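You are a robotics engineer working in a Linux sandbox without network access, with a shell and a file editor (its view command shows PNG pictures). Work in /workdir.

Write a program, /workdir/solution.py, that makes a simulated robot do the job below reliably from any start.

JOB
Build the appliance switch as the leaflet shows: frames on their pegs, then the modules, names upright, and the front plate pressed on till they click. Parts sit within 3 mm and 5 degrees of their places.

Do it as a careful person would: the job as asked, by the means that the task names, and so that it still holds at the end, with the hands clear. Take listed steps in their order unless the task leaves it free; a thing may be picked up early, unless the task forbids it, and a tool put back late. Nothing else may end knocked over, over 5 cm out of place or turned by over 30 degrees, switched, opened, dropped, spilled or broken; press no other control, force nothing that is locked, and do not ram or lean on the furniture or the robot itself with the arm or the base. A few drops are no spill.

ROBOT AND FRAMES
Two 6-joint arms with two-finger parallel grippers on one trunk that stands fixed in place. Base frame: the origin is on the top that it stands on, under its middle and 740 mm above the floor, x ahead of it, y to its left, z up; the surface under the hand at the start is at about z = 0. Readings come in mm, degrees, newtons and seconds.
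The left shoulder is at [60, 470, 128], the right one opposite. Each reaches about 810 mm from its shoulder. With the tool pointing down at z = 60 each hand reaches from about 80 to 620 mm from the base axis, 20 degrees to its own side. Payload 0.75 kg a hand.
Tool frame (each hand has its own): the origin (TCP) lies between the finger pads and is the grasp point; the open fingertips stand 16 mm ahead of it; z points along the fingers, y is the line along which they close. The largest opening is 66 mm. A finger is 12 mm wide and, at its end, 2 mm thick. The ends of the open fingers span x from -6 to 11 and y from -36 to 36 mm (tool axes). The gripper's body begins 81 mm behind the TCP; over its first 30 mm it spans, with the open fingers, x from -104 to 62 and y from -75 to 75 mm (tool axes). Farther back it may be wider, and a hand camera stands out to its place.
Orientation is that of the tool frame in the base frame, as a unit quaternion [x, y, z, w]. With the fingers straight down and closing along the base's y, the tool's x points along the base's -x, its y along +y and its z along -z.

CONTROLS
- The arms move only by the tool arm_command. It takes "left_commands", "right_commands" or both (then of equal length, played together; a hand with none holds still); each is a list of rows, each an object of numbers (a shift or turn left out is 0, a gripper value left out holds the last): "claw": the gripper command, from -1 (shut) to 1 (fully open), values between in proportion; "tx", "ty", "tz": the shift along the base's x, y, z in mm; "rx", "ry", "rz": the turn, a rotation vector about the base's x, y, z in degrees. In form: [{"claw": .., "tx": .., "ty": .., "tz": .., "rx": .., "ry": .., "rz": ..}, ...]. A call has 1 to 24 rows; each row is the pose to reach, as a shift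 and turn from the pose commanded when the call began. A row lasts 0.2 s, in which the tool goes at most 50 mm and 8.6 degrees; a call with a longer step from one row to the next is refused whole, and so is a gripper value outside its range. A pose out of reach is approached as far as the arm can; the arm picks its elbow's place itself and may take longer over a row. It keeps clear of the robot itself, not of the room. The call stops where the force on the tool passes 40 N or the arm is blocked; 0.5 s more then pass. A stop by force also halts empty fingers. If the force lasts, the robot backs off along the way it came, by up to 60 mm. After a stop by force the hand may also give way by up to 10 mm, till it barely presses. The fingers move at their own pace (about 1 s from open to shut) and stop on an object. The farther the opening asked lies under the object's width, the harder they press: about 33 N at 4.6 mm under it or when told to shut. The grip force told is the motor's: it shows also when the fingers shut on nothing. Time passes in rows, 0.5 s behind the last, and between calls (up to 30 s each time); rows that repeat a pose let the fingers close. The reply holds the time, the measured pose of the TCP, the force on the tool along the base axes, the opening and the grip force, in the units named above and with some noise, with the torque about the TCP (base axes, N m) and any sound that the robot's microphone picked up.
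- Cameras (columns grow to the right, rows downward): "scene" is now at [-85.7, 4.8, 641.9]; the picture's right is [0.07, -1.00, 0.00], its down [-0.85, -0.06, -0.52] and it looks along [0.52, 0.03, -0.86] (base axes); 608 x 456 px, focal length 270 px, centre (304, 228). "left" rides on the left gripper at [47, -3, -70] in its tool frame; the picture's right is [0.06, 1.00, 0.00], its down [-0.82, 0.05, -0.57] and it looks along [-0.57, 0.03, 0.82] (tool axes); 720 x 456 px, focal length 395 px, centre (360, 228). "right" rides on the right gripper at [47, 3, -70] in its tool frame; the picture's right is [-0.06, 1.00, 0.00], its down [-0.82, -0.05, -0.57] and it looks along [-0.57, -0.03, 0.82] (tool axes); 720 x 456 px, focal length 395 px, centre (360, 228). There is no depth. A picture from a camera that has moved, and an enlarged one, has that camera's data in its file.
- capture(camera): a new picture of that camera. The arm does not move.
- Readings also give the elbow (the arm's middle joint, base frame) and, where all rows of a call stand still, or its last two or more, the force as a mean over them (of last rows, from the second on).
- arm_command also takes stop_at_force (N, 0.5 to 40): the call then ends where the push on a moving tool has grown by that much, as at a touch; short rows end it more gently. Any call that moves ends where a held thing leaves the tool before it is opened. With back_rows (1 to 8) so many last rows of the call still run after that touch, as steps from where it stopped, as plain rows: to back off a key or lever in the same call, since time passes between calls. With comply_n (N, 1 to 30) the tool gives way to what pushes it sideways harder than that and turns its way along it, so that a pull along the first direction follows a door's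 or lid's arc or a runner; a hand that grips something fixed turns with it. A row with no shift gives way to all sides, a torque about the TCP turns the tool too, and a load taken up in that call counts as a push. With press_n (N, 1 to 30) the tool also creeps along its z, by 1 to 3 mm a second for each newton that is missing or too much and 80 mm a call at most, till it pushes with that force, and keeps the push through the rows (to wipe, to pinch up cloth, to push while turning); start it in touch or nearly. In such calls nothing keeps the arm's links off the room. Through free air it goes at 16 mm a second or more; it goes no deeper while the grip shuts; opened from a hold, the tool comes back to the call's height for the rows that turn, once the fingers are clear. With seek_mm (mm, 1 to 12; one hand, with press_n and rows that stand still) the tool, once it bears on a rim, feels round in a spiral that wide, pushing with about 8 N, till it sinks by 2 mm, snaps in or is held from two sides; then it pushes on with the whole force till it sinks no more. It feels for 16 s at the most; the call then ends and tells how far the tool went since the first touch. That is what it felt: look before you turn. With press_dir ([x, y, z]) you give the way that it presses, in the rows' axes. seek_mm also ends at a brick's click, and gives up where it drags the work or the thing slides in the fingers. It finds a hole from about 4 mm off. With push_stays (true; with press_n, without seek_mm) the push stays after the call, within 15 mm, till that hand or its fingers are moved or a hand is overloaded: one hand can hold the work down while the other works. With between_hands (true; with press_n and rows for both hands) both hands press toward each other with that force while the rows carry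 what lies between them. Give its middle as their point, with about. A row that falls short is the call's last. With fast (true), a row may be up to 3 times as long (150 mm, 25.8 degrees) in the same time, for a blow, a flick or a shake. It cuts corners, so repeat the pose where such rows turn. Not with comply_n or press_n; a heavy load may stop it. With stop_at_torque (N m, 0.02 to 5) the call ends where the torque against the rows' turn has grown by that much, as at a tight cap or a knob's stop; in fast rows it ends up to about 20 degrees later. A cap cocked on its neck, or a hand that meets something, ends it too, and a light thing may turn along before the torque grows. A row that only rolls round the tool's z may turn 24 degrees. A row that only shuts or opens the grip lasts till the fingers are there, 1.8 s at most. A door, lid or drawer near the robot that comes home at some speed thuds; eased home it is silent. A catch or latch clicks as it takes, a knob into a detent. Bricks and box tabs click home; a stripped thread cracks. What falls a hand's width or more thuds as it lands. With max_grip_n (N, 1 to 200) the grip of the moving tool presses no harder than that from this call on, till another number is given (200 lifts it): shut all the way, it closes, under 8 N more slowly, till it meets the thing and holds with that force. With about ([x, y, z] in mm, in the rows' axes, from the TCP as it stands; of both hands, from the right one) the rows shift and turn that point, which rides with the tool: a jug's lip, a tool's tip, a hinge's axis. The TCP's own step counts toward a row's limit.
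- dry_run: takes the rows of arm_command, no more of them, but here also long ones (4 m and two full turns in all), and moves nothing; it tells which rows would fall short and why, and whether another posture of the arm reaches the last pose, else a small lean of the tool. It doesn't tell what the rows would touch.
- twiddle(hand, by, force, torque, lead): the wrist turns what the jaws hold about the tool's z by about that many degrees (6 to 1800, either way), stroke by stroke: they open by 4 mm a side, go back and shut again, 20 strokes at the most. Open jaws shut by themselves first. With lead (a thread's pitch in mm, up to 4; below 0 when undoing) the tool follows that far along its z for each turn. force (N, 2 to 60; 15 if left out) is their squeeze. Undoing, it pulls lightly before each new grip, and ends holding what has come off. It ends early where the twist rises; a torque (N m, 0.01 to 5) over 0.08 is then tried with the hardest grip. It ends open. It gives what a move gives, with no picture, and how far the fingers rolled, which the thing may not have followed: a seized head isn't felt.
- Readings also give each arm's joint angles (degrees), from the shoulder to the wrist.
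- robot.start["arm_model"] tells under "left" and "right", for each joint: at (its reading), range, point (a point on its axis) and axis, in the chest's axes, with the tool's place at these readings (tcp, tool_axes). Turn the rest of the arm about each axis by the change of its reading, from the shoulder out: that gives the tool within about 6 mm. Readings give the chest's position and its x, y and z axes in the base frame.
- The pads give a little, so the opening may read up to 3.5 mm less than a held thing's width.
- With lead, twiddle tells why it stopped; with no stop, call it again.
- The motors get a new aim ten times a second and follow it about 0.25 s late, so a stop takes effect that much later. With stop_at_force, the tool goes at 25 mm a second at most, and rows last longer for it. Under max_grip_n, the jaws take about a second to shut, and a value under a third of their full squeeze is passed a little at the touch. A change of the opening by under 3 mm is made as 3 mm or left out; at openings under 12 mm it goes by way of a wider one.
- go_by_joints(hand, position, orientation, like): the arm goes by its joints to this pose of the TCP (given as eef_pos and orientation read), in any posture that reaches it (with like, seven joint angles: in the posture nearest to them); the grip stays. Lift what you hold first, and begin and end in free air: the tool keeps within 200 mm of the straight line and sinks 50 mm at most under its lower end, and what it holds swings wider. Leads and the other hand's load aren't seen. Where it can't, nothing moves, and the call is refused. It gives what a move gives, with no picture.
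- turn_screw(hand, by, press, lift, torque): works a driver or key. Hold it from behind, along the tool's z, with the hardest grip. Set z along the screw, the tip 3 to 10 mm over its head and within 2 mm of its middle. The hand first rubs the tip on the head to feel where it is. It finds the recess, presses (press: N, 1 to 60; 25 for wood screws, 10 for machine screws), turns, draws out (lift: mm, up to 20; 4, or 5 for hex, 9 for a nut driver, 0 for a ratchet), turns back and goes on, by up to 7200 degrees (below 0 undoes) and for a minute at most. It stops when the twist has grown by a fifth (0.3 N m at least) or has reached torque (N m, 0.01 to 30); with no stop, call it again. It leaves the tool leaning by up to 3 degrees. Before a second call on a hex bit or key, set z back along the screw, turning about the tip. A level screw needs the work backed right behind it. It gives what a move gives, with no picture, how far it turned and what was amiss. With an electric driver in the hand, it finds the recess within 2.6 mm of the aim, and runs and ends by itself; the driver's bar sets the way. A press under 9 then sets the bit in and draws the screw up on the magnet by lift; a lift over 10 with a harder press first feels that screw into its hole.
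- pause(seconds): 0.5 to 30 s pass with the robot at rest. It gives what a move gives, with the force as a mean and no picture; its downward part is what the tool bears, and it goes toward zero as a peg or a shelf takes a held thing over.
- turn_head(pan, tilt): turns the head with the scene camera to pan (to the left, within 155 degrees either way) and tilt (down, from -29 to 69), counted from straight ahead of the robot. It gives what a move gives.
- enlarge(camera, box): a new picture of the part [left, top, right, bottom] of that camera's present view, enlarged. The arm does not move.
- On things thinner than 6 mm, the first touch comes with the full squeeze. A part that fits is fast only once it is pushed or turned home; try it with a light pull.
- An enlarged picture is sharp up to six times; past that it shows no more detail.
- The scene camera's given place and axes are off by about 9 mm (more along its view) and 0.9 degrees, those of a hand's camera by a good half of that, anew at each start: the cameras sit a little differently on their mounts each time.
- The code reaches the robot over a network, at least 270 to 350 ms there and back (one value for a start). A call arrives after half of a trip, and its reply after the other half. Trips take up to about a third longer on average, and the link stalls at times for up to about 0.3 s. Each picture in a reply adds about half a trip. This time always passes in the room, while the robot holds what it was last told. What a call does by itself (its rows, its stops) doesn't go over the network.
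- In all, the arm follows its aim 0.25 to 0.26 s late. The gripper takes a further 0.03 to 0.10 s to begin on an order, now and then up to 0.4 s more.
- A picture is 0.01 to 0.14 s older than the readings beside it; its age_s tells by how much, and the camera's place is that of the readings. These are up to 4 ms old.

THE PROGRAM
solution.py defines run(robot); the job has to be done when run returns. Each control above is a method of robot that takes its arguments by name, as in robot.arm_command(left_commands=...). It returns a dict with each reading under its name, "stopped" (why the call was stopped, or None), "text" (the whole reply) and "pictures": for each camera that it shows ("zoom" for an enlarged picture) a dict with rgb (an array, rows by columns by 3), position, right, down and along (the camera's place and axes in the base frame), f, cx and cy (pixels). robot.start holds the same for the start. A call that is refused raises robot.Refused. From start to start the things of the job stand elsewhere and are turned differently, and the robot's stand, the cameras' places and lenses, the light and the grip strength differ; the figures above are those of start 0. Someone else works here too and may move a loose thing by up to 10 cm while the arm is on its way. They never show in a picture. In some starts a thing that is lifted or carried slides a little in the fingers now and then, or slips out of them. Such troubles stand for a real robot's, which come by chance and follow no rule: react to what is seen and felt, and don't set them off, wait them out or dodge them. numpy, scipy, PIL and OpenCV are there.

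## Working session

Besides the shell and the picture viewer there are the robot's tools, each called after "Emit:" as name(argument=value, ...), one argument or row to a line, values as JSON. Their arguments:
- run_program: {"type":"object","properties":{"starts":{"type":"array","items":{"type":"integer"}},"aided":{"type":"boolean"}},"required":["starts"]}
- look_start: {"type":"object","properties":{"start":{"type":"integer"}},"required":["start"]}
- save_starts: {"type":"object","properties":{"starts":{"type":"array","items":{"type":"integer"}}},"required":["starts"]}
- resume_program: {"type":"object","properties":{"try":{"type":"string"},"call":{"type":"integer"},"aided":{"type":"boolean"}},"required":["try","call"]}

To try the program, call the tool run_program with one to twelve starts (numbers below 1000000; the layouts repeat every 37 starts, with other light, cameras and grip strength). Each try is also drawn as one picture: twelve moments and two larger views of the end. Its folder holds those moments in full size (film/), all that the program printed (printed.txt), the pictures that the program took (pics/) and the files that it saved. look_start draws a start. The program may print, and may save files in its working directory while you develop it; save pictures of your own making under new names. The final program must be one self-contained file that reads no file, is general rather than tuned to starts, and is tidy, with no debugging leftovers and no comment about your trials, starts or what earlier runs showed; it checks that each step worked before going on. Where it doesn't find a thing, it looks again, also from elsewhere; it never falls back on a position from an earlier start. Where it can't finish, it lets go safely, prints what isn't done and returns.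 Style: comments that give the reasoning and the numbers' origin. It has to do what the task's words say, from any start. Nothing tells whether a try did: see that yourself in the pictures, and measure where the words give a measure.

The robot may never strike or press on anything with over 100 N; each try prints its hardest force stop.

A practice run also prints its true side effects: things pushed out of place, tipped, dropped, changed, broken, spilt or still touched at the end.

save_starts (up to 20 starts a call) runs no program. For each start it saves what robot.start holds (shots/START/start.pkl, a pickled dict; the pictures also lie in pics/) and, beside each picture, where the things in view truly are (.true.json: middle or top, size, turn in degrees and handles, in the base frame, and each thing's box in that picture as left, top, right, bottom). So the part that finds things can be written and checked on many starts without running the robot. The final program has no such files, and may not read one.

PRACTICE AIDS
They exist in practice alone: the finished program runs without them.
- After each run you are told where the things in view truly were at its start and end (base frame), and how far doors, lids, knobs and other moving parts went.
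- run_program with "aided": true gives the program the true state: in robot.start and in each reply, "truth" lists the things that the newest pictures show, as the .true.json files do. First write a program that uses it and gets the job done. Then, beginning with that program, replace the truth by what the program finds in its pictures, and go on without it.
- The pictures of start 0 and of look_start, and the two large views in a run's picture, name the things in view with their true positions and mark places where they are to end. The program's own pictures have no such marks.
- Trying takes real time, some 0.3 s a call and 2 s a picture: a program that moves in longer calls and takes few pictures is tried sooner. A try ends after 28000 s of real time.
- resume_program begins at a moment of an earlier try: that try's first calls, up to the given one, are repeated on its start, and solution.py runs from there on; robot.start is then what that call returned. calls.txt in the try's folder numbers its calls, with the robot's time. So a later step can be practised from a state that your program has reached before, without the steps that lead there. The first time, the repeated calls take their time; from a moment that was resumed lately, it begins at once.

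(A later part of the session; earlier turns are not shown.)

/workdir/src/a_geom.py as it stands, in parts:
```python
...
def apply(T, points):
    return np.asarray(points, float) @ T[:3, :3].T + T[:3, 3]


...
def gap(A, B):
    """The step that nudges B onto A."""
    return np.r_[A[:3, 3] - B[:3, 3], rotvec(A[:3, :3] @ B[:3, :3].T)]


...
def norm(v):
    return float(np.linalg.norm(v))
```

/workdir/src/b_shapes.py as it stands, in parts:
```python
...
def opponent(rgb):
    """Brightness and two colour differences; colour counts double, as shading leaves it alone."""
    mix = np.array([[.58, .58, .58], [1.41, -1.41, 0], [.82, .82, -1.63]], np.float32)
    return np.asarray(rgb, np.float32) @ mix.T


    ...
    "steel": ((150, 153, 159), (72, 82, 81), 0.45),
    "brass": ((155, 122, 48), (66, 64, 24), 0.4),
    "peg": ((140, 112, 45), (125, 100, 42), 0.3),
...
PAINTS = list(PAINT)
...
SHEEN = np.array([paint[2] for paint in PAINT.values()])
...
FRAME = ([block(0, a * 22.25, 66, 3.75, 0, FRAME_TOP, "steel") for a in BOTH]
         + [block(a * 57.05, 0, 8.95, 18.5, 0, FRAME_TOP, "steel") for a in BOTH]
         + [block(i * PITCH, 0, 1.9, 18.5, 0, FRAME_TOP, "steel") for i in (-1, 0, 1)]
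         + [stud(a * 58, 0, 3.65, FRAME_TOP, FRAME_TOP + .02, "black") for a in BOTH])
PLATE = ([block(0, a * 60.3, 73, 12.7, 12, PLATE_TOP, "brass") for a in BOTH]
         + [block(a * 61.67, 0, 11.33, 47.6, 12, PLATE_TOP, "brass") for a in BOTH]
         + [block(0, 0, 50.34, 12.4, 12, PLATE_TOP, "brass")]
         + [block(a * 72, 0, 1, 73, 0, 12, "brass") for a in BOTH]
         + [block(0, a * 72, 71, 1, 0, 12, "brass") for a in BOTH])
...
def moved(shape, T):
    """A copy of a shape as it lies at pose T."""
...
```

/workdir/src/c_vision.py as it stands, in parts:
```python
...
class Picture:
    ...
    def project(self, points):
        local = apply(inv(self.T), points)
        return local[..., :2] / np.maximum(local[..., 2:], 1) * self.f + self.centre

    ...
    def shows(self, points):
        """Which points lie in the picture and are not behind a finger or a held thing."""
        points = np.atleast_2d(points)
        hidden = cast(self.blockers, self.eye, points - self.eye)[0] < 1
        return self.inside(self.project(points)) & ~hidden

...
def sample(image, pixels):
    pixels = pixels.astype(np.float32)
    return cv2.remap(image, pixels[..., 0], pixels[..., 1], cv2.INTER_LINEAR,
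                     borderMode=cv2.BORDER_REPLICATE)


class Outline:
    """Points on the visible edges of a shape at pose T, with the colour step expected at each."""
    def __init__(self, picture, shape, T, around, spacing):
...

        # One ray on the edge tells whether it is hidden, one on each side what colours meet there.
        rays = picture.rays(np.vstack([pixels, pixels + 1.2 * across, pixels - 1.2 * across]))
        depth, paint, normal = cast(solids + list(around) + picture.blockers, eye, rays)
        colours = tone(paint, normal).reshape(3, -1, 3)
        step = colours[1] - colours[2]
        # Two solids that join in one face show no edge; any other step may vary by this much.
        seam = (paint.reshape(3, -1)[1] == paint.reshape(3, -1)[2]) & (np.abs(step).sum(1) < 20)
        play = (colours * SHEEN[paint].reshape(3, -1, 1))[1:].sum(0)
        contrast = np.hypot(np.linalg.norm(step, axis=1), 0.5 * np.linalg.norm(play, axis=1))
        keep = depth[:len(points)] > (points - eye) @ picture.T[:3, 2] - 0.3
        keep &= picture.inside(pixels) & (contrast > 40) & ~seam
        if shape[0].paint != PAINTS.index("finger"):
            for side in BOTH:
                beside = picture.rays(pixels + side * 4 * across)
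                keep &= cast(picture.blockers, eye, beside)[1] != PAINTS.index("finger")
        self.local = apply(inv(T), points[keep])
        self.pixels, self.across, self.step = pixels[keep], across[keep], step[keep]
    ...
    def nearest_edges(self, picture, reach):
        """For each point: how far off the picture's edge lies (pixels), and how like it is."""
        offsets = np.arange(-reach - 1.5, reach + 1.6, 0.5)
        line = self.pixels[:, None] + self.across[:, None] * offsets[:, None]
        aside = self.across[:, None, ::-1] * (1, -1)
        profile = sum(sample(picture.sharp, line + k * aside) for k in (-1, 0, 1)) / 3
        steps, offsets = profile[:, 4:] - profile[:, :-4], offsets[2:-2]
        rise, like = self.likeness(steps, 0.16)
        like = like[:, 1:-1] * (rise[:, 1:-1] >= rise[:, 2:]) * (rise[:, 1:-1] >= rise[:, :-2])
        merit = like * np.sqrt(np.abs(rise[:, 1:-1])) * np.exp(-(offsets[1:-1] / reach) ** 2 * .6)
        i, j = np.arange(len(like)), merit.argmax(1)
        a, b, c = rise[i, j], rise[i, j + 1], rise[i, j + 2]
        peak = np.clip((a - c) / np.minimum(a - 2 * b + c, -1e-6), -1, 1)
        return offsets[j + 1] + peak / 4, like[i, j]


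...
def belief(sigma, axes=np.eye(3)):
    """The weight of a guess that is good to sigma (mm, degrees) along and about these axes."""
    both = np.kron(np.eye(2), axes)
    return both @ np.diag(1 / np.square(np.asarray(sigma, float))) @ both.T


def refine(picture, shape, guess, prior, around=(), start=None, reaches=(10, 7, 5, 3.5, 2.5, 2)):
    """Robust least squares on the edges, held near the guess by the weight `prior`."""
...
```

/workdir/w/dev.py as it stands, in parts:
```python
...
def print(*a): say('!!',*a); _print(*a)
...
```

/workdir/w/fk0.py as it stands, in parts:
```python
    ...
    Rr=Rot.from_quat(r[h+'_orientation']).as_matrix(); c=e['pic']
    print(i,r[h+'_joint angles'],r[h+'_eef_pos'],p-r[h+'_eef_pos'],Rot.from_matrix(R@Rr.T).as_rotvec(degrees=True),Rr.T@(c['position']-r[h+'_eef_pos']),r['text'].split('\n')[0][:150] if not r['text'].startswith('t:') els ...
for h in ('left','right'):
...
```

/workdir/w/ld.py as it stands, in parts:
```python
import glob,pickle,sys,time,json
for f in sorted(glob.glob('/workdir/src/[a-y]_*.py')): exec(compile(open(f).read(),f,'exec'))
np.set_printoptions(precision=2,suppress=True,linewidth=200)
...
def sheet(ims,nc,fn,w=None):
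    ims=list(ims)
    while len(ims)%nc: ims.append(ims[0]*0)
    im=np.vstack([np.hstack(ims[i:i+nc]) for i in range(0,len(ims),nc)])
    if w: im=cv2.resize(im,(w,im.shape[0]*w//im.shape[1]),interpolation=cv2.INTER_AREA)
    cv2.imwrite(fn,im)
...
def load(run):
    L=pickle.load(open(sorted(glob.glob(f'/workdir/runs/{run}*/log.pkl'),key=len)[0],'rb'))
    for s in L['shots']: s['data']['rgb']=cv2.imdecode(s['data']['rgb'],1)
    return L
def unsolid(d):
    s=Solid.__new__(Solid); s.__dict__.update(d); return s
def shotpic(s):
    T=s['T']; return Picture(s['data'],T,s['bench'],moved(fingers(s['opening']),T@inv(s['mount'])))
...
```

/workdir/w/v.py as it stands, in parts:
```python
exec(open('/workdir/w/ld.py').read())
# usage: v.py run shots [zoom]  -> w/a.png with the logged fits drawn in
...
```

View /workdir/w/a.png

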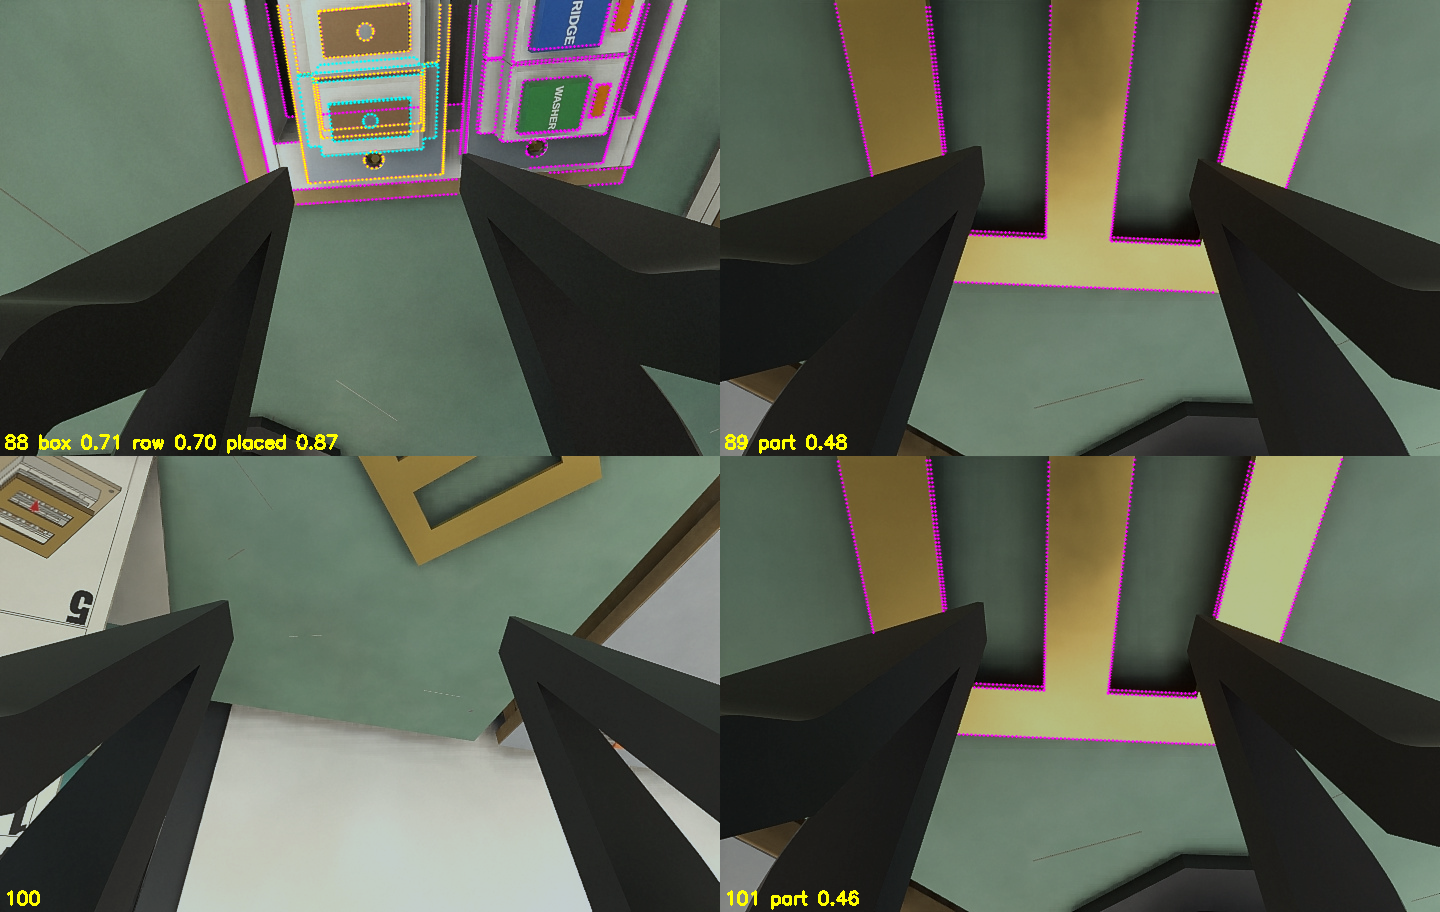

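```bash
cd /workdir; cat > w/e.py <<'E'
exec(open('/workdir/w/ld.py').read())
# usage: e.py run:shot:tag ...  -> per-point goodness (green good, red bad)
ims=[]
for a in sys.argv[1:]:
    run,i,tag=a.split(':'); L=load(run); s=L['shots'][int(i)]; p=shotpic(s)
    im=np.clip(p.rgb[...,::-1],0,255).astype('u1').copy()
    for t,sh,T,sc in s['fits']:
        sh=[unsolid(d) for d in sh]
        if t==tag:
            o=Outline(p,sh,T,(),5); off,like=o.nearest_edges(p,2); g=like*np.exp(-(off/1.5)**2)
            for u,x,w in zip(o.pixels,g,o.weight): cv2.circle(im,tuple(np.round(u*8).astype(int)),int(5+6*w),(0,int(255*x),int(255*(1-x))),-1,cv2.LINE_AA,3)
            cv2.putText(im,'%s %.2f %.2f'%(a,sc,g@o.weight/o.weight.sum()),(4,im.shape[0]-8),0,0.6,(0,255,255),2); break
        if t=='held': p.blockers+=moved(sh,T)
    ims.append(im)
sheet(ims,2,'/workdir/w/a.png')
E
grep -n "front plate" -A14 runs/015_start12/log.txt | head -40; python3 w/e.py 015_start35:89:part 015_start12:86:held 015_start12:87:held 015_start1:41:held 015_start35:67:held 015_start2:36:part
```

```text
333:front plate : plate [265.2 549.6   1.8] direct (0.8, 'left', 180, 0) shift None call 485 shot 84
334-   part 0.71 406 [ 1.5 -0.3 -0.1 -0.  -0.   0. ]  #84
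335-     at grasp [-0.   0.2  0.6  0.  -0.2 -0.1] F [1.3, 0.3, 2.9] o50.8 c491 
336-     shut [-0.8 -0.2 -0.2 -0.1  0.2 -0.1] F [3.6, -0.6, 5.0] o24.0 c492 
337-   held 0.76 [-1.1  0.  -0.1 -0.1 -0.2 -0.2]  #85
338-   held 0.47 [-0.2 -0.   0.2  0.2 -0.1  0. ]  #86
339-   box 0.7 841 [-0.7  0.5  1.1  0.3 -0.3 -0. ]  #86
340-   held 0.39 [ 0.1 -0.  -0.2 -0.2  0.1  0. ]  #87
341:!! front plate: the plate is not seen in the fingers
342:!! front plate: there is no place to set the plate down
343:!! front plate: there is no place to set the plate down
344:!! front plate: there is no place to set the plate down
345:!! front plate: there is no place to set the plate down
346:!! front plate: there is no place to set the plate down
347:!! front plate: there is no place to set the plate down
348:!! front plate: there is no place to set the plate down
349:!! front plate: there is no place to set the plate down
350:!! front plate: there is no place to set the plate down
351:!! front plate: there is no place to set the plate down
352:!! front plate: there is no place to set the plate down
```

View /workdir/w/a.png

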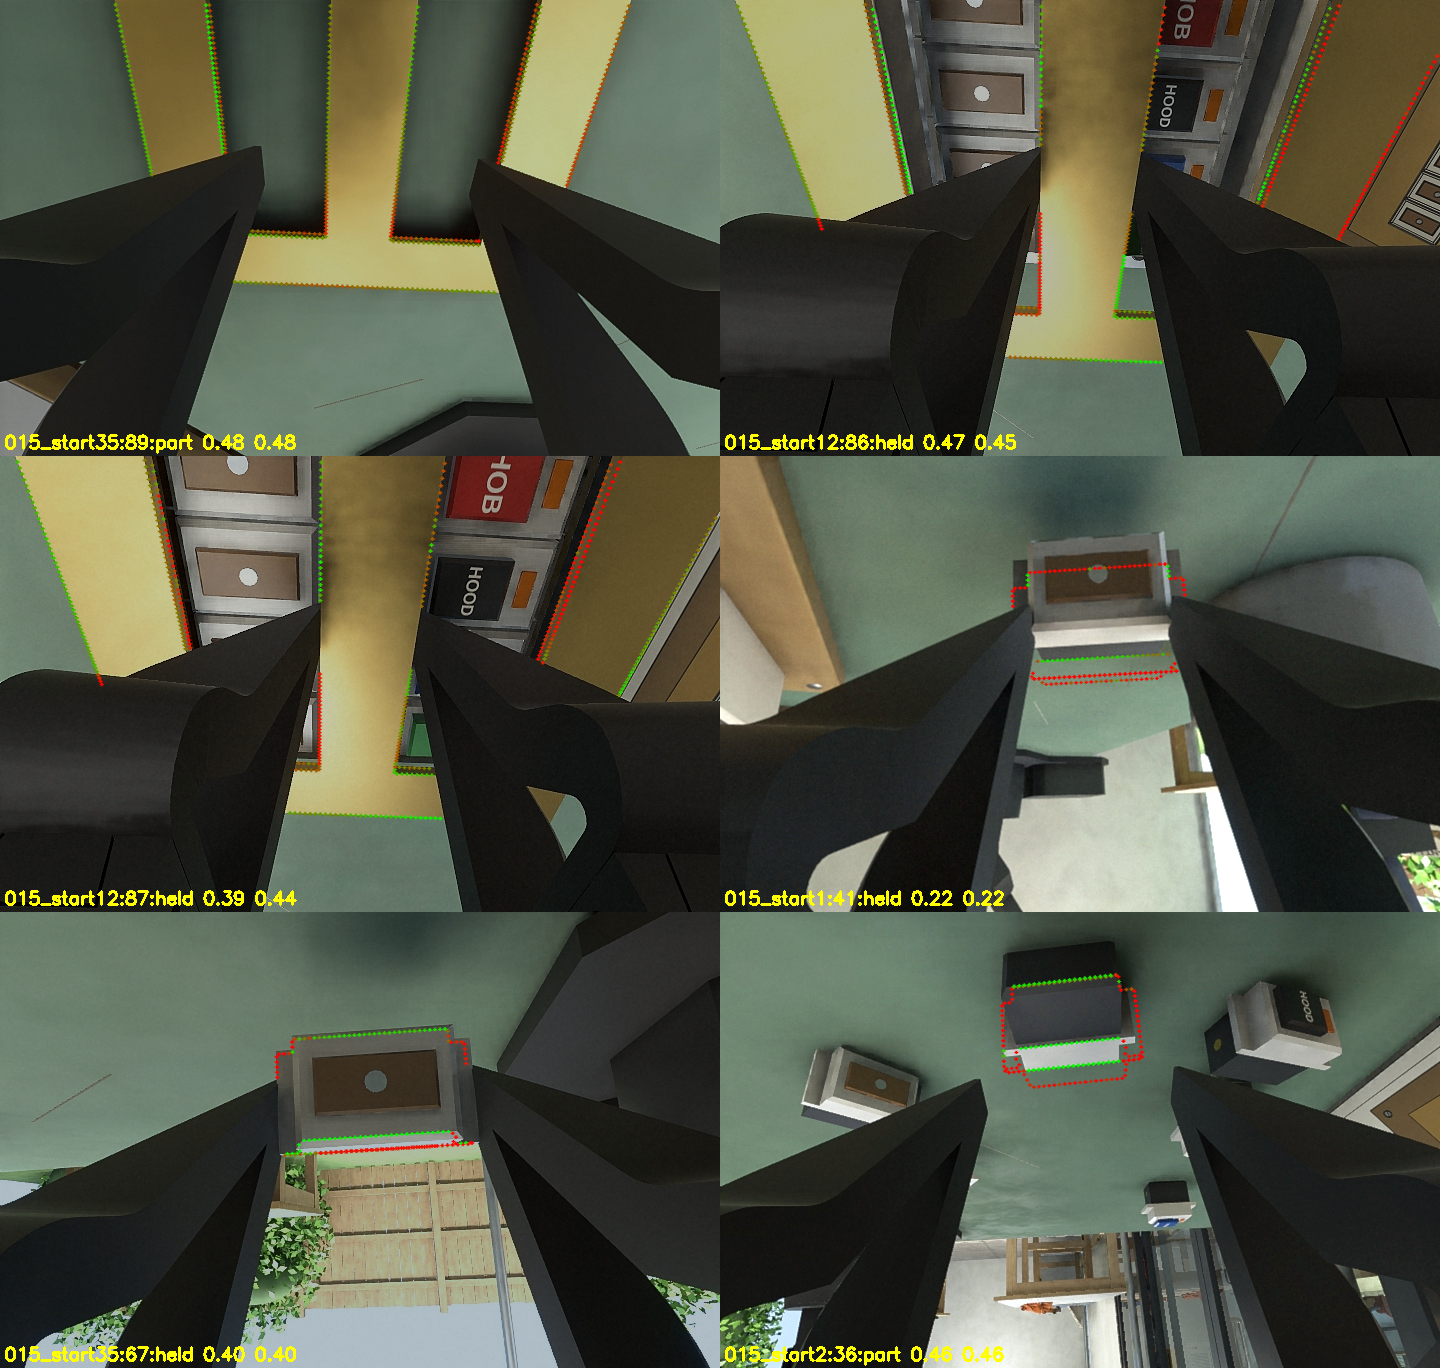

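```bash
cd /workdir; cat > w/t30.py <<'E'
exec(open('/workdir/w/ld.py').read())
L=load('015_start35'); s=L['shots'][89]; p=shotpic(s)
o=opponent(p.rgb)
for y,x0 in ((100,598),(100,128),(100,327),(60,512)):
    print(y,x0); print(o[y-1:y+2,x0-9:x0+10].mean(0).T.round(0))
L=load('015_start12'); s=L['shots'][86]; p=shotpic(s);o=opponent(p.rgb)
for y,x0 in ((100,56),(100,320),(100,432)):
    print(y,x0); print(o[y,x0-9:x0+10].T.round(0))
# brass colours over all plate fits
cols=[]
for run in ('014_start0','015_start1','015_start12','015_start2','015_start35'):
    L=load(run)
    for i,s in enumerate(L['shots']):
        for t,sh,T,sc in s['fits']:
            if len(sh)==len(PLATE) and sh[0]['paint']==PAINTS.index('brass') and sc>.35:
                p=shotpic(s); pts=apply(T,[(x,y,15) for x in range(-60,61,15) for y in (-60,0,60)]); ok=p.shows(pts)
                if ok.any(): cols+=list(sample(p.rgb,p.project(pts[ok])[None])[0])
cols=np.array(cols); b=cols.sum(1); 
for lo,hi in ((0,200),(200,250),(250,300),(300,350),(350,400),(400,450),(450,500),(500,550),(550,800)):
    m=(b>=lo)&(b<hi); print(lo,m.sum(),np.median(cols[m],0) if m.any() else '')
E
python3 w/t30.py
```

```text
100 598
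[[303. 302. 303. 302. 302. 306. 313. 226. 163. 173. 178. 180. 181. 182. 181. 181. 183. 186. 186.]
 [ -7.  -5.  -5.  -7.  -7.  -9. -13. -10. -11. -15. -19. -19. -19. -20. -22. -22. -23. -22. -22.]
 [ 94.  95.  95.  97.  96.  91.  74.  59.  42.  24.  15.  15.  15.  14.  14.  14.  13.  11.  11.]]
100 128
[[128. 127. 127. 125. 123. 122. 119. 116. 113. 111. 111. 105. 108. 105. 107. 104.  96. 167. 157.]
 [-19. -19. -19. -19. -19. -17. -17. -17. -17. -13. -17. -16. -14. -16. -16. -10.  -1.  14.  24.]
 [ 12.  12.  12.  12.  12.  13.  13.  13.  13.  17.  10.   9.  12.  10.   5.  19.  37.  66.  86.]]
100 327
[[100.  99.  97.  94.  94.  92.  88.  90.  89.  81.  72. 198. 174. 170. 173. 173. 171. 170. 169.]
 [-12. -12. -13. -12. -12. -12. -13. -12.  -9.  -6.   6.  21.  29.  26.  29.  29.  25.  30.  29.]
 [ 10.  10.   7.  10.  10.   7.   5.   8.  14.  19.  48.  75. 101. 104. 100. 102. 101. 101. 100.]]
60 512
[[81. 79. 76. 74. 72. 69. 68. 66. 61. 56. 54. 51. 49. 45. 44. 44. 45. 45. 42.]
 [-9. -6. -6. -6. -5. -5. -4. -4. -4. -2. -1. -1. -0.  0.  3.  3.  4.  4.  7.]
 [12. 10. 11. 11. 11. 11. 12. 12. 12. 10. 11. 11. 12. 12. 13. 13. 13. 17. 20.]]
100 56
[[205. 207. 201. 200. 199. 183. 276. 278. 275. 270. 270. 272. 272. 273. 275. 275. 275. 276. 276.]
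 [-24. -24. -24. -24. -23. -13.  -4.   5.   4.   7.   7.   7.   7.   7.   6.   7.   5.   5.   5.]
 [ 14.  20.  14.  14.  21.  44.  75. 102. 117. 112. 112. 113. 113. 113. 112. 113. 111. 111. 111.]]
100 320
[[252. 248. 263. 210. 196. 206. 202. 208. 198. 162. 144. 142. 143. 144. 142. 144. 139. 137. 137.]
 [  0.   2.   1.   1.   2.   1.   1.   0.   1.   5.  17.  23.  25.  21.  23.  22.  20.  23.  23.]
 [  8.   9.  12.  11.  12.  12.  15.  15.  15.  29.  57.  78.  81.  76.  80.  82.  79.  80.  80.]]
100 432
[[120. 120. 120. 119. 117. 133.  50.  24.  40.  39.  37.  36.  34.  36.  36.  37.  38.  38.  31.]
 [ 21.  19.  21.  22.  20.  16.   9.   3.  -0.  -2.  -2.  -2.  -2.  -2.  -2.  -2.  -2.  -2.  -2.]
 [ 71.  69.  71.  72.  67.  51.  30.  12.   1.  -1.  -1.  -2.  -2.  -2.  -2.  -1.  -1.  -1.  -2.]]
0 1 [88.34 73.95 36.52]
200 48 [100.28  82.98  42.74]
250 77 [122.19 100.95  51.47]
300 42 [145.72 121.13  62.3 ]
350 45 [163.45 137.95  73.97]
400 36 [179.36 153.51  87.79]
450 55 [182.55 178.15 119.63]
500 39 [194.5  193.77 129.53]
550 28 [245.89 213.64 135.24]
```

```bash
cd /workdir; grep -n "front plate" -A200 runs/015_start1/log.txt | head -90; cat w/t19.py; tail -5 runs/015_start1/calls.txt; ls runs/015_start1
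```

```text
377:front plate : plate [332.  489.1  -0. ] direct (0.1, 'left', 180, 0) shift None call 577 shot 98
378-   part 0.62 435 [ 0.6 -0.8  1.2 -0.1 -0.4  0.1]  #98
379-     at grasp [ 0.9 -0.1  0.3 -0.  -0.2 -0.1] F [0.2, 0.6, 3.7] o50.8 c583 
380-     shut [-0.2  0.2 -0.7 -0.   0.1  0.1] F [4.0, -0.2, 3.7] o23.9 c584 
381:!! front plate: the left arm stopped: stopped in row 6 (left hand): the held thing left the tool; the commanded pose is now the measured one
382-  found plate [331.5 491.2  -0.4] 97 0 0.8
383:front plate : plate [331.5 491.2  -0.4] direct (0.1, 'left', 180, 0) shift None call 605 shot 110
384-   part 0.61 434 [-0.2 -2.7  1.8 -0.  -0.3  0.2]  #110
385-     at grasp [ 0.8 -0.1  0.  -0.1 -0.1 -0.3] F [7.1, -0.7, -2.5] o49.9 c611 
386-     shut [ 0.5  0.1  0.  -0.1 -0.1 -0.3] F [6.4, 0.0, 0.2] o23.9 c612 
387:!! front plate: the left arm stopped: stopped in row 5 (left hand): the held thing left the tool; the commanded pose is now the measured one
388-  found plate [329.  488.6   0.4] 97 0 0.76
389-  found frame [483.1 114.2  -0. ] 89 1 0.85
390:front plate : plate [329.  488.6   0.4] direct (0.1, 'left', 0, 0) shift None call 632 shot 123
391-   part 0.66 433 [ 0.8 -0.2  0.8 -0.3  0.2  0.2]  #123
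392-     at grasp [-0.2 -0.2 -0.2  0.1 -0.1  0.1] F [1.0, 0.4, 3.4] o49.9 c637 
393-     shut [-1.3 -0.2 -1.3 -0.   0.3  0.1] F [-0.1, -0.3, 3.3] o23.9 c638 
394-   held 0.72 [ 0.7 -0.1 -1.6  0.3 -0.  -0. ]  #124
395:!! front plate: the left arm stopped: stopped in row 17 (left hand): the held thing left the tool; the commanded pose is now the measured one
396-  found frame [ 472.8 -170.6    6.6] 89 2 0.83
397-  found frame [481.1 114.8   5.8] 89 3 0.77
398-  found frame [524.3 155.8   2.6] 0 3 0.69
399-  found frame [481.8 113.3   1.8] 89 3 0.81
400-  found frame [ 474.8 -171.3    4. ] 88 4 0.82
401-  found frame [481.  114.5   5.7] 89 2 0.77
402-  found frame [523.9 156.2   0.6] 0 3 0.69
403-  found frame [482.7 114.9   1.1] 89 3 0.79
404-  found frame [ 473.3 -170.2    6. ] 89 3 0.79
405-  found frame [481.9 114.9   5.4] 89 4 0.77
406-  found frame [525.3 157.8   1.6] 0 3 0.71
exec(open('/workdir/w/ld.py').read())
def fake(st):
    S=Planner.__new__(Planner); S.arms=[]
    for n in('left','right'):
        a=Arm.__new__(Arm); a.name,a.side,a.error,a.opening=n,SIDE[n],np.zeros(12),66; a.mount=nominal_mount(a.side); S.arms.append(a)
    S.left,S.right=S.arms; S.slots=leaflet_steps(); S.loose=[]
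    return S
for st in eval(sys.argv[1]):
    L=load(f'013_start{st}'); sh=L['shots'][-12:]
    for h in('left','right'):
        b=np.median([bench_colour(s['data']['rgb']) for s in L['shots'] if s['name']==h],0)
        for s in sh:
            if s['name']==h: s['bench']=b
    S=fake(st); S.box=L['box']; S.leaflet=None; t0=time.time(); print('START',st,S.box[:2,3])
    S.detect([shotpic(s) for s in sh]); print('detect',time.time()-t0)
    for p in S.loose:
        slot=[s for s in S.slots if s.kind==(p.kind if p.kind!='module' else 'blue')][0]
        t0=time.time(); a=S.plan_fitting(p,slot); t1=time.time(); b=S.plan_shifting(p,slot) if p.family=='module' else None
        print(p.kind,p.T[:2,3],'direct',a and (round(a[0],1),a[1].arm.name,a[1].flip,a[1].lean),'shift',b and (round(b[0],1),b[1].arm.name,b[1].grip.width,b[1].flip,b[1].lean,b[2][:2,3],round(heading(b[2][:3,0]))),round(t1-t0,1),round(time.time()-t1,1))
950 2006.1 s arm_command
951 2006.5 s capture
952 2008.7 s arm_command
953 2009.0 s capture
954 2028.5 s arm_command
calls.txt
film
film.png
log.pkl
log.txt
pics
printed.txt
solution.py
```

```bash
cd /workdir; cat > w/t31.py <<'E'
exec(open('/workdir/w/ld.py').read())
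L=load(sys.argv[1])
for i in eval(sys.argv[2]):
    n,b,l,aims,q,t=L['trace'][i]
    ls=[x.split(':',1)[1].strip() if x.startswith(n) else x for x in t.split('\n') if x.startswith((n+'_eef',n+'_wrist',n+'_open',n+'_grasp','heard','stopp','t:'))]
    print(i,np.shape(aims),' | '.join(ls))
E
python3 w/t31.py 015_start1 "[*range(581,588),*range(610,615),*range(636,643)]"; echo; python3 w/t31.py 015_start12 "range(490,498)"; cat shots/1/pics/000_scene.true.json | head -c 1500
```

```text
581 (3, 6) t: 1368.8 | [330.9, 486.6, 41.9] | [5.7, -0.8, -2.5] | [0.03, -0.06, 0.02] | 50.8 | 0.1
582 (7, 6) t: 1371.1 | [331.0, 486.8, 26.0] | [0.2, 0.6, 3.7] | [-0.05, 0.11, -0.07] | 50.8 | 0.0
583 () t: 1372.5 | [330.0, 487.1, 25.0] | [4.0, -0.2, 3.7] | [-0.04, 0.33, 0.01] | 23.9 | 32.8
584 (6, 6) t: 1374.8 | [330.4, 487.6, 36.0] | [0.9, 0.2, -0.1] | [-0.03, 0.1, -0.02] | 0.0 | 25.0 | stopped in row 6 (left hand): the held thing left the tool; the commanded pose is now the measured one
585 () t: 1375.8 | [330.4, 487.7, 36.0] | [-0.9, 0.6, 0.9] | [-0.01, 0.08, 0.02] | 0.0 | 26.1
586 (6, 6) t: 1377.8 | [331.6, 487.1, 36.4] | [1.9, -0.7, -3.2] | [0.04, 0.14, 0.05] | 0.0 | 25.4
587 (6, 6) t: 1379.8 | [335.2, 487.4, 53.1] | [-0.2, 0.6, -5.0] | [-0.01, -0.08, 0.0] | 0.0 | 25.6
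610 (3, 6) t: 1465.8 | [329.7, 487.0, 26.0] | [7.1, -0.7, -2.5] | [0.03, 0.03, 0.07] | 49.9 | 0.1
611 () t: 1467.3 | [329.4, 487.2, 26.0] | [6.4, 0.0, 0.2] | [-0.05, -0.03, -0.07] | 23.9 | 33.3
612 (5, 6) t: 1469.6 | [328.8, 487.8, 36.0] | [1.0, -0.1, 0.0] | [-0.05, 0.1, 0.0] | 0.0 | 25.5 | stopped in row 5 (left hand): the held thing left the tool; the commanded pose is now the measured one
613 () t: 1470.6 | [328.8, 487.9, 36.0] | [0.8, -0.8, 0.7] | [-0.02, 0.11, 0.07] | 0.0 | 25.7
614 (6, 6) t: 1472.6 | [329.4, 487.5, 36.4] | [1.5, -1.1, -2.7] | [0.03, 0.09, 0.07] | 0.0 | 25.5
636 (7, 6) t: 1561.5 | [326.3, 494.9, 25.5] | [1.0, 0.4, 3.4] | [-0.02, 0.14, -0.06] | 49.9 | 0.0
637 () t: 1562.9 | [325.3, 494.9, 24.4] | [-0.1, -0.3, 3.3] | [-0.07, 0.1, 0.01] | 23.9 | 32.5
638 (6, 6) t: 1564.9 | [325.4, 495.2, 33.7] | [-0.6, -1.2, -6.6] | [-0.03, -0.12, 0.06] | 23.9 | 32.8
639 (5, 6) t: 1566.8 | [325.6, 495.4, 52.6] | [0.2, 0.2, -5.8] | [0.03, -0.13, 0.06] | 23.9 | 32.7
640 (6, 6) t: 1569.8 | [323.7, 495.6, 132.2] | [0.6, 0.2, -6.9] | [0.01, -0.11, -0.02] | 23.9 | 32.6
641 (22, 6) t: 1574.5 | [299.7, 118.7, 134.0] | [2.3, -0.2, 0.4] | [0.04, 0.06, -0.04] | 0.0 | 25.9 | stopped in row 17 (left hand): the held thing left the tool; the commanded pose is now the measured one
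642 () t: 1575.6 | [299.6, 118.7, 134.0] | [0.2, -0.8, 0.8] | [0.01, 0.05, -0.01] | 0.0 | 25.7

490 (7, 6) t: 1138.6 | [271.1, 551.2, 27.0] | [1.3, 0.3, 2.9] | [-0.04, 0.06, 0.09] | 50.8 | 0.1
491 () t: 1140.2 | [270.4, 550.9, 26.2] | [3.6, -0.6, 5.0] | [-0.1, 0.27, 0.01] | 24.0 | 33.1
492 (6, 6) t: 1142.2 | [269.4, 550.7, 36.5] | [0.5, -1.0, -6.5] | [0.04, -0.07, 0.09] | 24.0 | 33.0
493 (5, 6) t: 1144.0 | [269.6, 550.9, 55.0] | [1.7, -0.8, -6.9] | [0.08, -0.07, 0.09] | 24.0 | 33.0
494 (6, 6) t: 1147.5 | [268.3, 551.1, 134.7] | [0.0, -0.9, -6.1] | [0.07, -0.07, 0.03] | 24.0 | 32.5
495 (19, 6) t: 1152.2 | [289.5, 89.9, 135.2] | [-5.0, 8.7, -3.5] | [-0.04, -0.08, 0.12] | 24.0 | 33.2
496 (3, 6) t: 1153.6 | [292.6, 86.3, 109.2] | [1.1, -0.6, 2.6] | [0.07, 0.05, -0.05] | 24.0 | 32.7
497 (3, 6) t: 1155.0 | [291.1, 87.4, 109.1] | [2.2, -3.5, -2.1] | [-0.03, -0.1, 0.08] | 24.0 | 33.4
{"time_s": 0.0, "things": [{"name": "grid frame", "centre": [136.0, 190.0, 4.0], "size": [132.0, 52.0, 8.0], "yaw": -91.0, "tilt": 0, "foot_top_z": [0.0, 8.0], "box": [213, 250, 275, 281]}, {"name": "grid frame", "centre": [429.0, 266.0, 4.0], "size": [132.0, 52.0, 8.0], "yaw": -82.0, "tilt": 0, "foot_top_z": [0.0, 8.0], "box": [217, 156, 267, 173]}, {"name": "red switch module", "centre": [400.0, -241.0, 20.0], "size": [24.0, 45.0, 39.0], "yaw": -88.0, "tilt": 0, "foot_top_z": [0.0, 39.0], "box": [424, 181, 439, 200]}, {"name": "fuse module", "centre": [114.0, -25.0, 12.0], "size": [24.0, 45.0, 37.0], "yaw": 117.0, "tilt": 84, "foot_top_z": [-2.0, 26.0], "box": [327, 274, 347, 297]}, {"name": "black switch module", "centre": [323.0, -117.0, 12.0], "size": [24.0, 45.0, 39.0], "yaw": -78.0, "tilt": 84, "foot_top_z": [-2.0, 26.0], "box": [373, 201, 391, 221]}, {"name": "fuse module", "centre": [166.0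, -121.0, 18.0], "size": [24.0, 45.0, 37.0], "yaw": -110.0, "tilt": 0, "foot_top_z": [0.0, 37.0], "box": [374, 257, 392, 280]}, {"name": "blue switch module", "centre": [331.0, -318.0, 12.0], "size": [24.0, 45.0, 39.0], "yaw": -36.0, "tilt": 84, "foot_top_z": [-2.0, 26.0], "box": [453, 207, 476, 227]}, {"name": "fuse module", "centre": [213.0, -248.0, 18.0], "size": [24.0, 45.0, 37.0], "yaw": -83.0, "tilt": 0, "foot_top_z": [0.0, 37.0], "box": [431, 246, 449, 267]}, {"name": "green switch module", "centre": [409.0, -100.0, 20.0], "size": [24.0, 45.0, 39.0], "yaw": -103.0, "tilt": 0,
```

View /workdir/runs/015_start1/film.png

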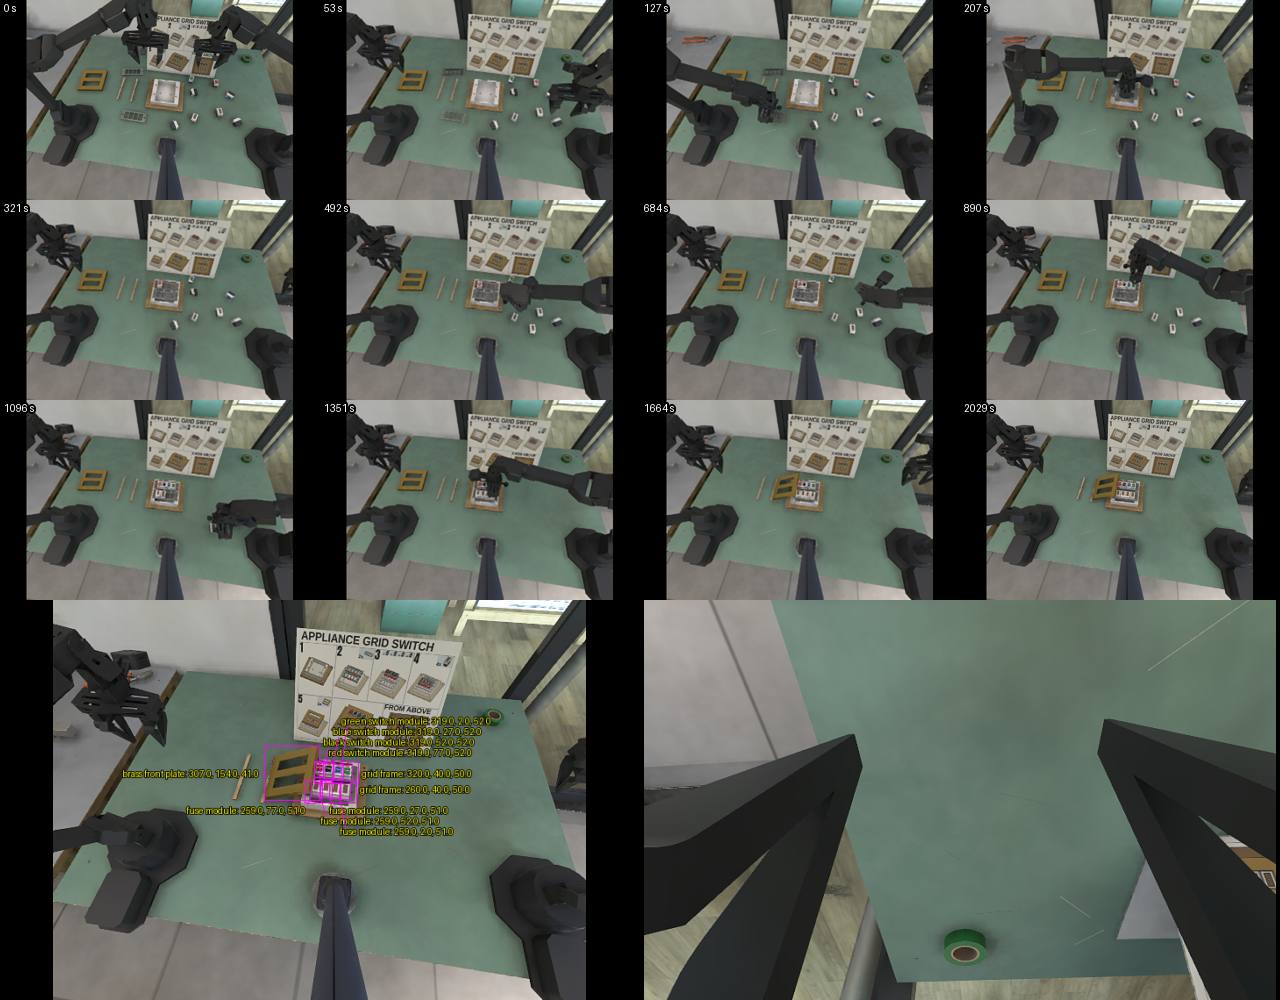

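```bash
cd /workdir; for r in 015_start1 015_start12 015_start2 015_start35 014_start0; do echo $r; grep "held " runs/$r/log.txt | awk '{$1="";print}' | tr -d '[]' | awk '{m=0; for(i=2;i<=7;i++){v=$i<0?-$i:$i; if(v>m)m=v}; if(m>1.3) printf "%s |", $0}'; echo; done; python3 - <<'E'
import json,glob,collections
c=collections.Counter()
for s in range(37):
    names=set()
    for f in glob.glob(f'/workdir/shots/{s}/pics/*.true.json'):
        for t in json.load(open(f))['things']: names.add((t['name'],tuple(t['size'])))
    c.update(names)
print(c)
E
```

```text
015_start1
 0.74  1. 0. -1.6 0. -0. -0.3 #20 | 0.86 -1.2 -0.1 1.4 0.5 -0.3 -0.3 #30 | 0.91 -0.8 -0. -0.1 0.5 2.9 0.  #38 | 0.22  0.1 -0.1 1.9 0.2 2.7 -0.1 #41 | 0.73  8.3 -0.8 6.3 0.3 12.8 -0.  #42 | 0.72 -1.7 -0.4 1.5 0. -0.8 0.1 #45 | 0.9  1.3 0.4 -1.6 -0. 1.2 -0.  #46 | 0.79 -2.8 -0.6 1.1 0.4 -0.3 0.3 #56 | 0.8  1.9 0.5 -0.5 0.1 5.9 0.2 #57 | 0.82 -0.1 -0. 3.8 0.3 1.6 0.2 #70 | 0.78 -2.8 0.8 2.2 0. -0.3 0.  #90 | 0.68  1.1 -0.8 1. 0.7 2.7 0.3 #91 | 0.59  0.3 0.1 0.1 -0.2 1.8 -0.5 #96 | front plate: the left arm stopped: stopped in row 6 (left hand): the held thing left the tool; the commanded pose is now the measured one | front plate: the left arm stopped: stopped in row 5 (left hand): the held thing left the tool; the commanded pose is now the measured one | 0.72  0.7 -0.1 -1.6 0.3 -0. -0.  #124 | front plate: the left arm stopped: stopped in row 17 (left hand): the held thing left the tool; the commanded pose is now the measured one |
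015_start12
 0.84 -1.9 0.1 -0.9 -0.4 -0.1 -0.2 #19 | 0.71  1.5 0. 0.9 0.1 0. -0.2 #30 | 0.66 -0.7 0.4 3.5 -0.1 -0.3 -0.1 #33 | 0.81 -0.9 0. 1.8 0.1 0.1 0.3 #49 | 0.81  1.4 -0. 0.9 0.2 0.7 -0.5 #56 |
015_start2
 0.58 -1.9 0.2 2.4 1.7 -0.5 0.8 #53 | 0.92  1.1 -0.2 -1.5 -0.5 1. -0.3 #54 | 0.82  1.5 -0. 1.2 0.2 0.1 0.1 #69 | 0.79  1.4 -0.1 -1.1 0.1 -0.2 0.2 #86 | 0.61 -1.5 0.6 0.1 -0.5 -0.3 -0.1 #91 | 0.82  2. -0.6 -2.7 0.6 0.3 0.4 #92 | 0.64  1.7 -0. -0.2 0.1 -0.1 0.1 #95 |
015_start35
 0.81 -1.7 0.1 -1.2 -0.3 -0.1 0.2 #26 | 0.84  1.9 0. -0.4 -0.3 0.2 -0.1 #38 | 0.81  1.5 -0. 0.1 0.1 -0.2 -0.  #43 | 0.85 -0.3 0. 3.8 -0. -1.9 0.1 #44 | 0.78  1.9 -0. -0.3 0. -0.2 0.2 #48 | 0.71 -2.2 0.9 3.9 0.2 -0.7 -0.1 #58 | 0.9  2.5 -1. -3.2 0.3 0.9 0.2 #59 | 0.4 -0.2 -0.7 1.5 0.9 -0.2 0.7 #67 | 0.87  2.9 -0.8 -2.7 1.1 5.6 0.8 #68 |
014_start0
 0.81 -1.9 -0. 1.4 0.2 -0.2 0.7 #41 |
Counter({('brass front plate', (146.0, 146.0, 15.0)): 37, ('grid switch leaflet', (420.0, 193.0, 265.0)): 37, ('black switch module', (24.0, 45.0, 39.0)): 37, ('blue switch module', (24.0, 45.0, 39.0)): 37, ('fuse module', (24.0, 45.0, 37.0)): 37, ('red switch module', (24.0, 45.0, 39.0)): 37, ('green switch module', (24.0, 45.0, 39.0)): 37, ('grid frame', (132.0, 52.0, 8.0)): 37, ('insulating tape', (62.0, 62.0, 19.0)): 12, ('valve actuator', (40.0, 40.0, 52.0)): 1})
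```

```bash
cd /workdir; grep -n -B6 -A6 "do not get round" runs/015_start35/log.txt | cut -c1-200 | head -50; python3 - <<'E'
import pickle
exec(open('/workdir/w/ld.py').read())
import collections
c=collections.Counter()
for run in ('015_start35','015_start1','015_start2','015_start12'):
    L=load(run)
    for i,(n,b,l,aims,q,t) in enumerate(L['trace']):
        for x in t.split('\n'):
            if not x.startswith(('left_','right_','t:','chest','head pan')): c[run,re.sub(r'[-\d.]+','#',x)[:200]]+=1
for k,v in c.items(): print(v,k)
E
grep -n "^.* 13[56][0-9]\.[0-9] s" runs/015_start1/calls.txt
```

```text
261-   box 0.69 1518 [ 0.3 -0.8 -0.   0.3 -0.6 -0.1]  #74
262-   row 0.62 506 [-0.1  0.1  0.1  0.  -0.1  0.1]  #74
263-   placed 0.86 163 [-0.5 -0.2  1.3 -0.2  0.5 -0. ] True  #74
264-fuse 4 : module [ 155.6 -364.5    7.7] direct None shift (17.4, 'right', 36, 180, 84, array([ 200.4, -352. ]), 0) call 391 shot 75
265-   part 0.8 172 [ 0.1  0.5  6.   0.4 -0.   0.1]  #75
266-     at grasp [-7.3 -3.7 55.3 -2.4  2.3 -0.2] F [-0.3, 2.3, 4.1] o45.9 c399 
267:!! fuse 4: the fingers do not get round the part
268-fuse 4 : module [ 155.7 -364.    13.7] direct None shift (17.5, 'right', 45, 180, 102, array([ 164.4, -316. ]), 0) call 403 shot 76
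269-   part 0.74 144 [ 0.6 -0.2 -0.4 -0.4  0.2  0.1]  #76
270-     at grasp [ 7.6  1.1 25.5  0.  -0.1 -0. ] F [1.7, -0.1, 3.0] o57.7 c412 
271:!! fuse 4: the fingers do not get round the part
272-fuse 4 : module [ 156.2 -364.1   13.4] direct None shift (17.7, 'right', 45, 180, 114, array([ 163.9, -318.2]), -30) call 415 shot 77
273-   part 0.78 148 [ 0.2 -0.1 -0.5 -0.2  0.3  0.1]  #77
274-     at grasp [-0.2  0.4 -0.   0.1  0.1  0. ] F [3.6, 2.3, -3.9] o57.7 c422 
275-     shut [-0.4  0.4 -0.  -0.1  0.  -0.3] F [3.4, 1.3, -0.1] o43.7 c423 
276-   held 0.9 [ 0.4 -0.  -0.3 -0.1 -0.1 -0.3]  #78
277-   held 0.92 [-0.  0. -0. -0.  0. -0.]  #79
440 ('015_start35', "right joints allow a turn about the tool's z of: [#, #]")
166 ('015_start35', "left joints allow a turn about the tool's z of: [#, #]")
8 ('015_start35', 'heard: snap')
9 ('015_start35', "right hand out of reach, approached as far as the arm can: row # (row #: the arm would meet the robot's body; short by # mm and # degrees)")
468 ('015_start1', "right joints allow a turn about the tool's z of: [#, #]")
279 ('015_start1', "left joints allow a turn about the tool's z of: [#, #]")
8 ('015_start1', 'heard: snap')
3 ('015_start1', 'stopped in row # (left hand): the held thing left the tool; the commanded pose is now the measured one')
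367 ('015_start2', "right joints allow a turn about the tool's z of: [#, #]")
222 ('015_start2', "left joints allow a turn about the tool's z of: [#, #]")
9 ('015_start2', 'heard: snap')
206 ('015_start12', "right joints allow a turn about the tool's z of: [#, #]")
307 ('015_start12', "left joints allow a turn about the tool's z of: [#, #]")
8 ('015_start12', 'heard: snap')
673:673 1351.0 s arm_command
674:674 1352.4 s arm_command
675:675 1352.9 s capture
676:676 1358.8 s arm_command
677:677 1359.8 s arm_command
678:678 1364.7 s arm_command
679:679 1365.0 s capture
680:680 1367.4 s arm_command
681:681 1368.8 s arm_command
```

```bash
cd /workdir; cp -r src w/src_v15; cat > w/t32.py <<'E'
import sys
exec(open('/workdir/w/ld.py').read().replace('/workdir/src/',sys.argv[1]))
import collections
res=collections.defaultdict(list); out={}
for run in ('014_start0','015_start1','015_start12','015_start2','015_start35'):
    L=load(run)
    for i,s in enumerate(L['shots']):
        if not s['fits']: continue
        p=shotpic(s)
        for t,sh,T,sc in s['fits']:
            sh=[unsolid(d) for d in sh]
            key=t+':'+({len(PLATE):'plate',len(FRAME):'frame'}.get(len(sh),'') if sh[0].paint!=PAINTS.index('black') else 'mod')+(PAINTS[sh[0].paint] if len(sh)==9 else '')
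            if t in('part','held','placed') or i%3==0:
                m=refine(p,sh,T,belief((4,4,4,3,3,3)),(),reaches=(3.5,2.5,2))
                res[key].append((m.score,norm(gap(m.T,T)[:3]))); 
            if t=='held': p.blockers+=moved(sh,T)
for k,v in sorted(res.items()):
    v=np.array(v); print(k,len(v),np.percentile(v[:,0],[0,10,50,90]),np.percentile(v[:,1],[50,90]))
E
python3 - <<'E'
import re
f='/workdir/src/c_vision.py'; s=open(f).read()
s=s.replace("""        play = (colours * SHEEN[paint].reshape(3, -1, 1))[1:].sum(0)
""","""        play = (colours * SHEEN[paint].reshape(3, -1, 1))[1:].sum(0) * (1, 0.4, 0.4)
""")
s=s.replace("""        offsets = np.arange(-reach - 1.5, reach + 1.6, 0.5)
""","""        offsets = np.arange(-reach - 2.5, reach + 2.6, 0.5)
""")
s=s.replace("""        steps, offsets = profile[:, 4:] - profile[:, :-4], offsets[2:-2]
""","""        # The cameras blur colour twice as much as brightness, so its step is taken twice as wide.
        steps = np.dstack([(profile[:, 6:-2] - profile[:, 2:-6])[..., :1],
                           (profile[:, 8:] - profile[:, :-8])[..., 1:]])
        offsets = offsets[4:-4]
""")
open(f,'w').write(s)
f='/workdir/src/b_shapes.py'; s=open(f).read()
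s=s.replace('''"brass": ((155, 122, 48), (66, 64, 24), 0.4),''','''"brass": ((160, 136, 72), (66, 64, 30), 0.5),''')
open(f,'w').write(s)
E
(python3 w/t32.py /workdir/w/src_v15/ > w/o1.txt &  python3 w/t32.py /workdir/src/ > w/o2.txt; wait); paste -d'\n' w/o1.txt w/o2.txt
```

```text
box: 76 [0.38 0.6  0.69 0.79] [0.02 0.1 ]
box: 76 [0.37 0.61 0.71 0.8 ] [0.03 0.12]
held:framebrass 10 [0.44 0.45 0.57 0.75] [0.01 0.05]
held:framebrass 10 [0.62 0.68 0.75 0.86] [0.03 0.34]
held:framesteel 30 [0.48 0.52 0.62 0.81] [0.18 0.48]
held:framesteel 30 [0.46 0.5  0.61 0.8 ] [0.19 0.47]
held:mod 148 [0.23 0.63 0.76 0.85] [0.02 0.18]
held:mod 148 [0.18 0.62 0.75 0.83] [0.02 0.17]
part:framebrass 12 [0.42 0.43 0.54 0.71] [0.01 0.01]
part:framebrass 12 [0.76 0.77 0.8  0.82] [0.02 0.04]
part:framesteel 10 [0.83 0.84 0.86 0.87] [0.01 0.01]
part:framesteel 10 [0.83 0.83 0.86 0.87] [0.01 0.01]
part:mod 71 [0.01 0.71 0.88 0.94] [0.01 0.05]
part:mod 71 [0.01 0.68 0.88 0.94] [0.01 0.05]
placed:framebrass 6 [0.33 0.34 0.38 0.43] [0.15 1.09]
placed:framebrass 6 [0.55 0.56 0.58 0.62] [0.11 0.79]
placed:framesteel 10 [0.59 0.69 0.73 0.77] [0.19 1.1 ]
placed:framesteel 10 [0.55 0.63 0.71 0.76] [0.13 1.07]
placed:mod 65 [0.5  0.57 0.66 0.78] [0.1  0.54]
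placed:mod 65 [0.49 0.55 0.64 0.76] [0.11 0.51]
row: 36 [0.56 0.61 0.71 0.8 ] [0.43 1.36]
row: 36 [0.55 0.59 0.69 0.8 ] [0.43 1.33]
row:framesteel 12 [0.48 0.52 0.67 0.73] [0.46 0.94]
row:framesteel 12 [0.47 0.5  0.64 0.71] [0.44 0.97]
```

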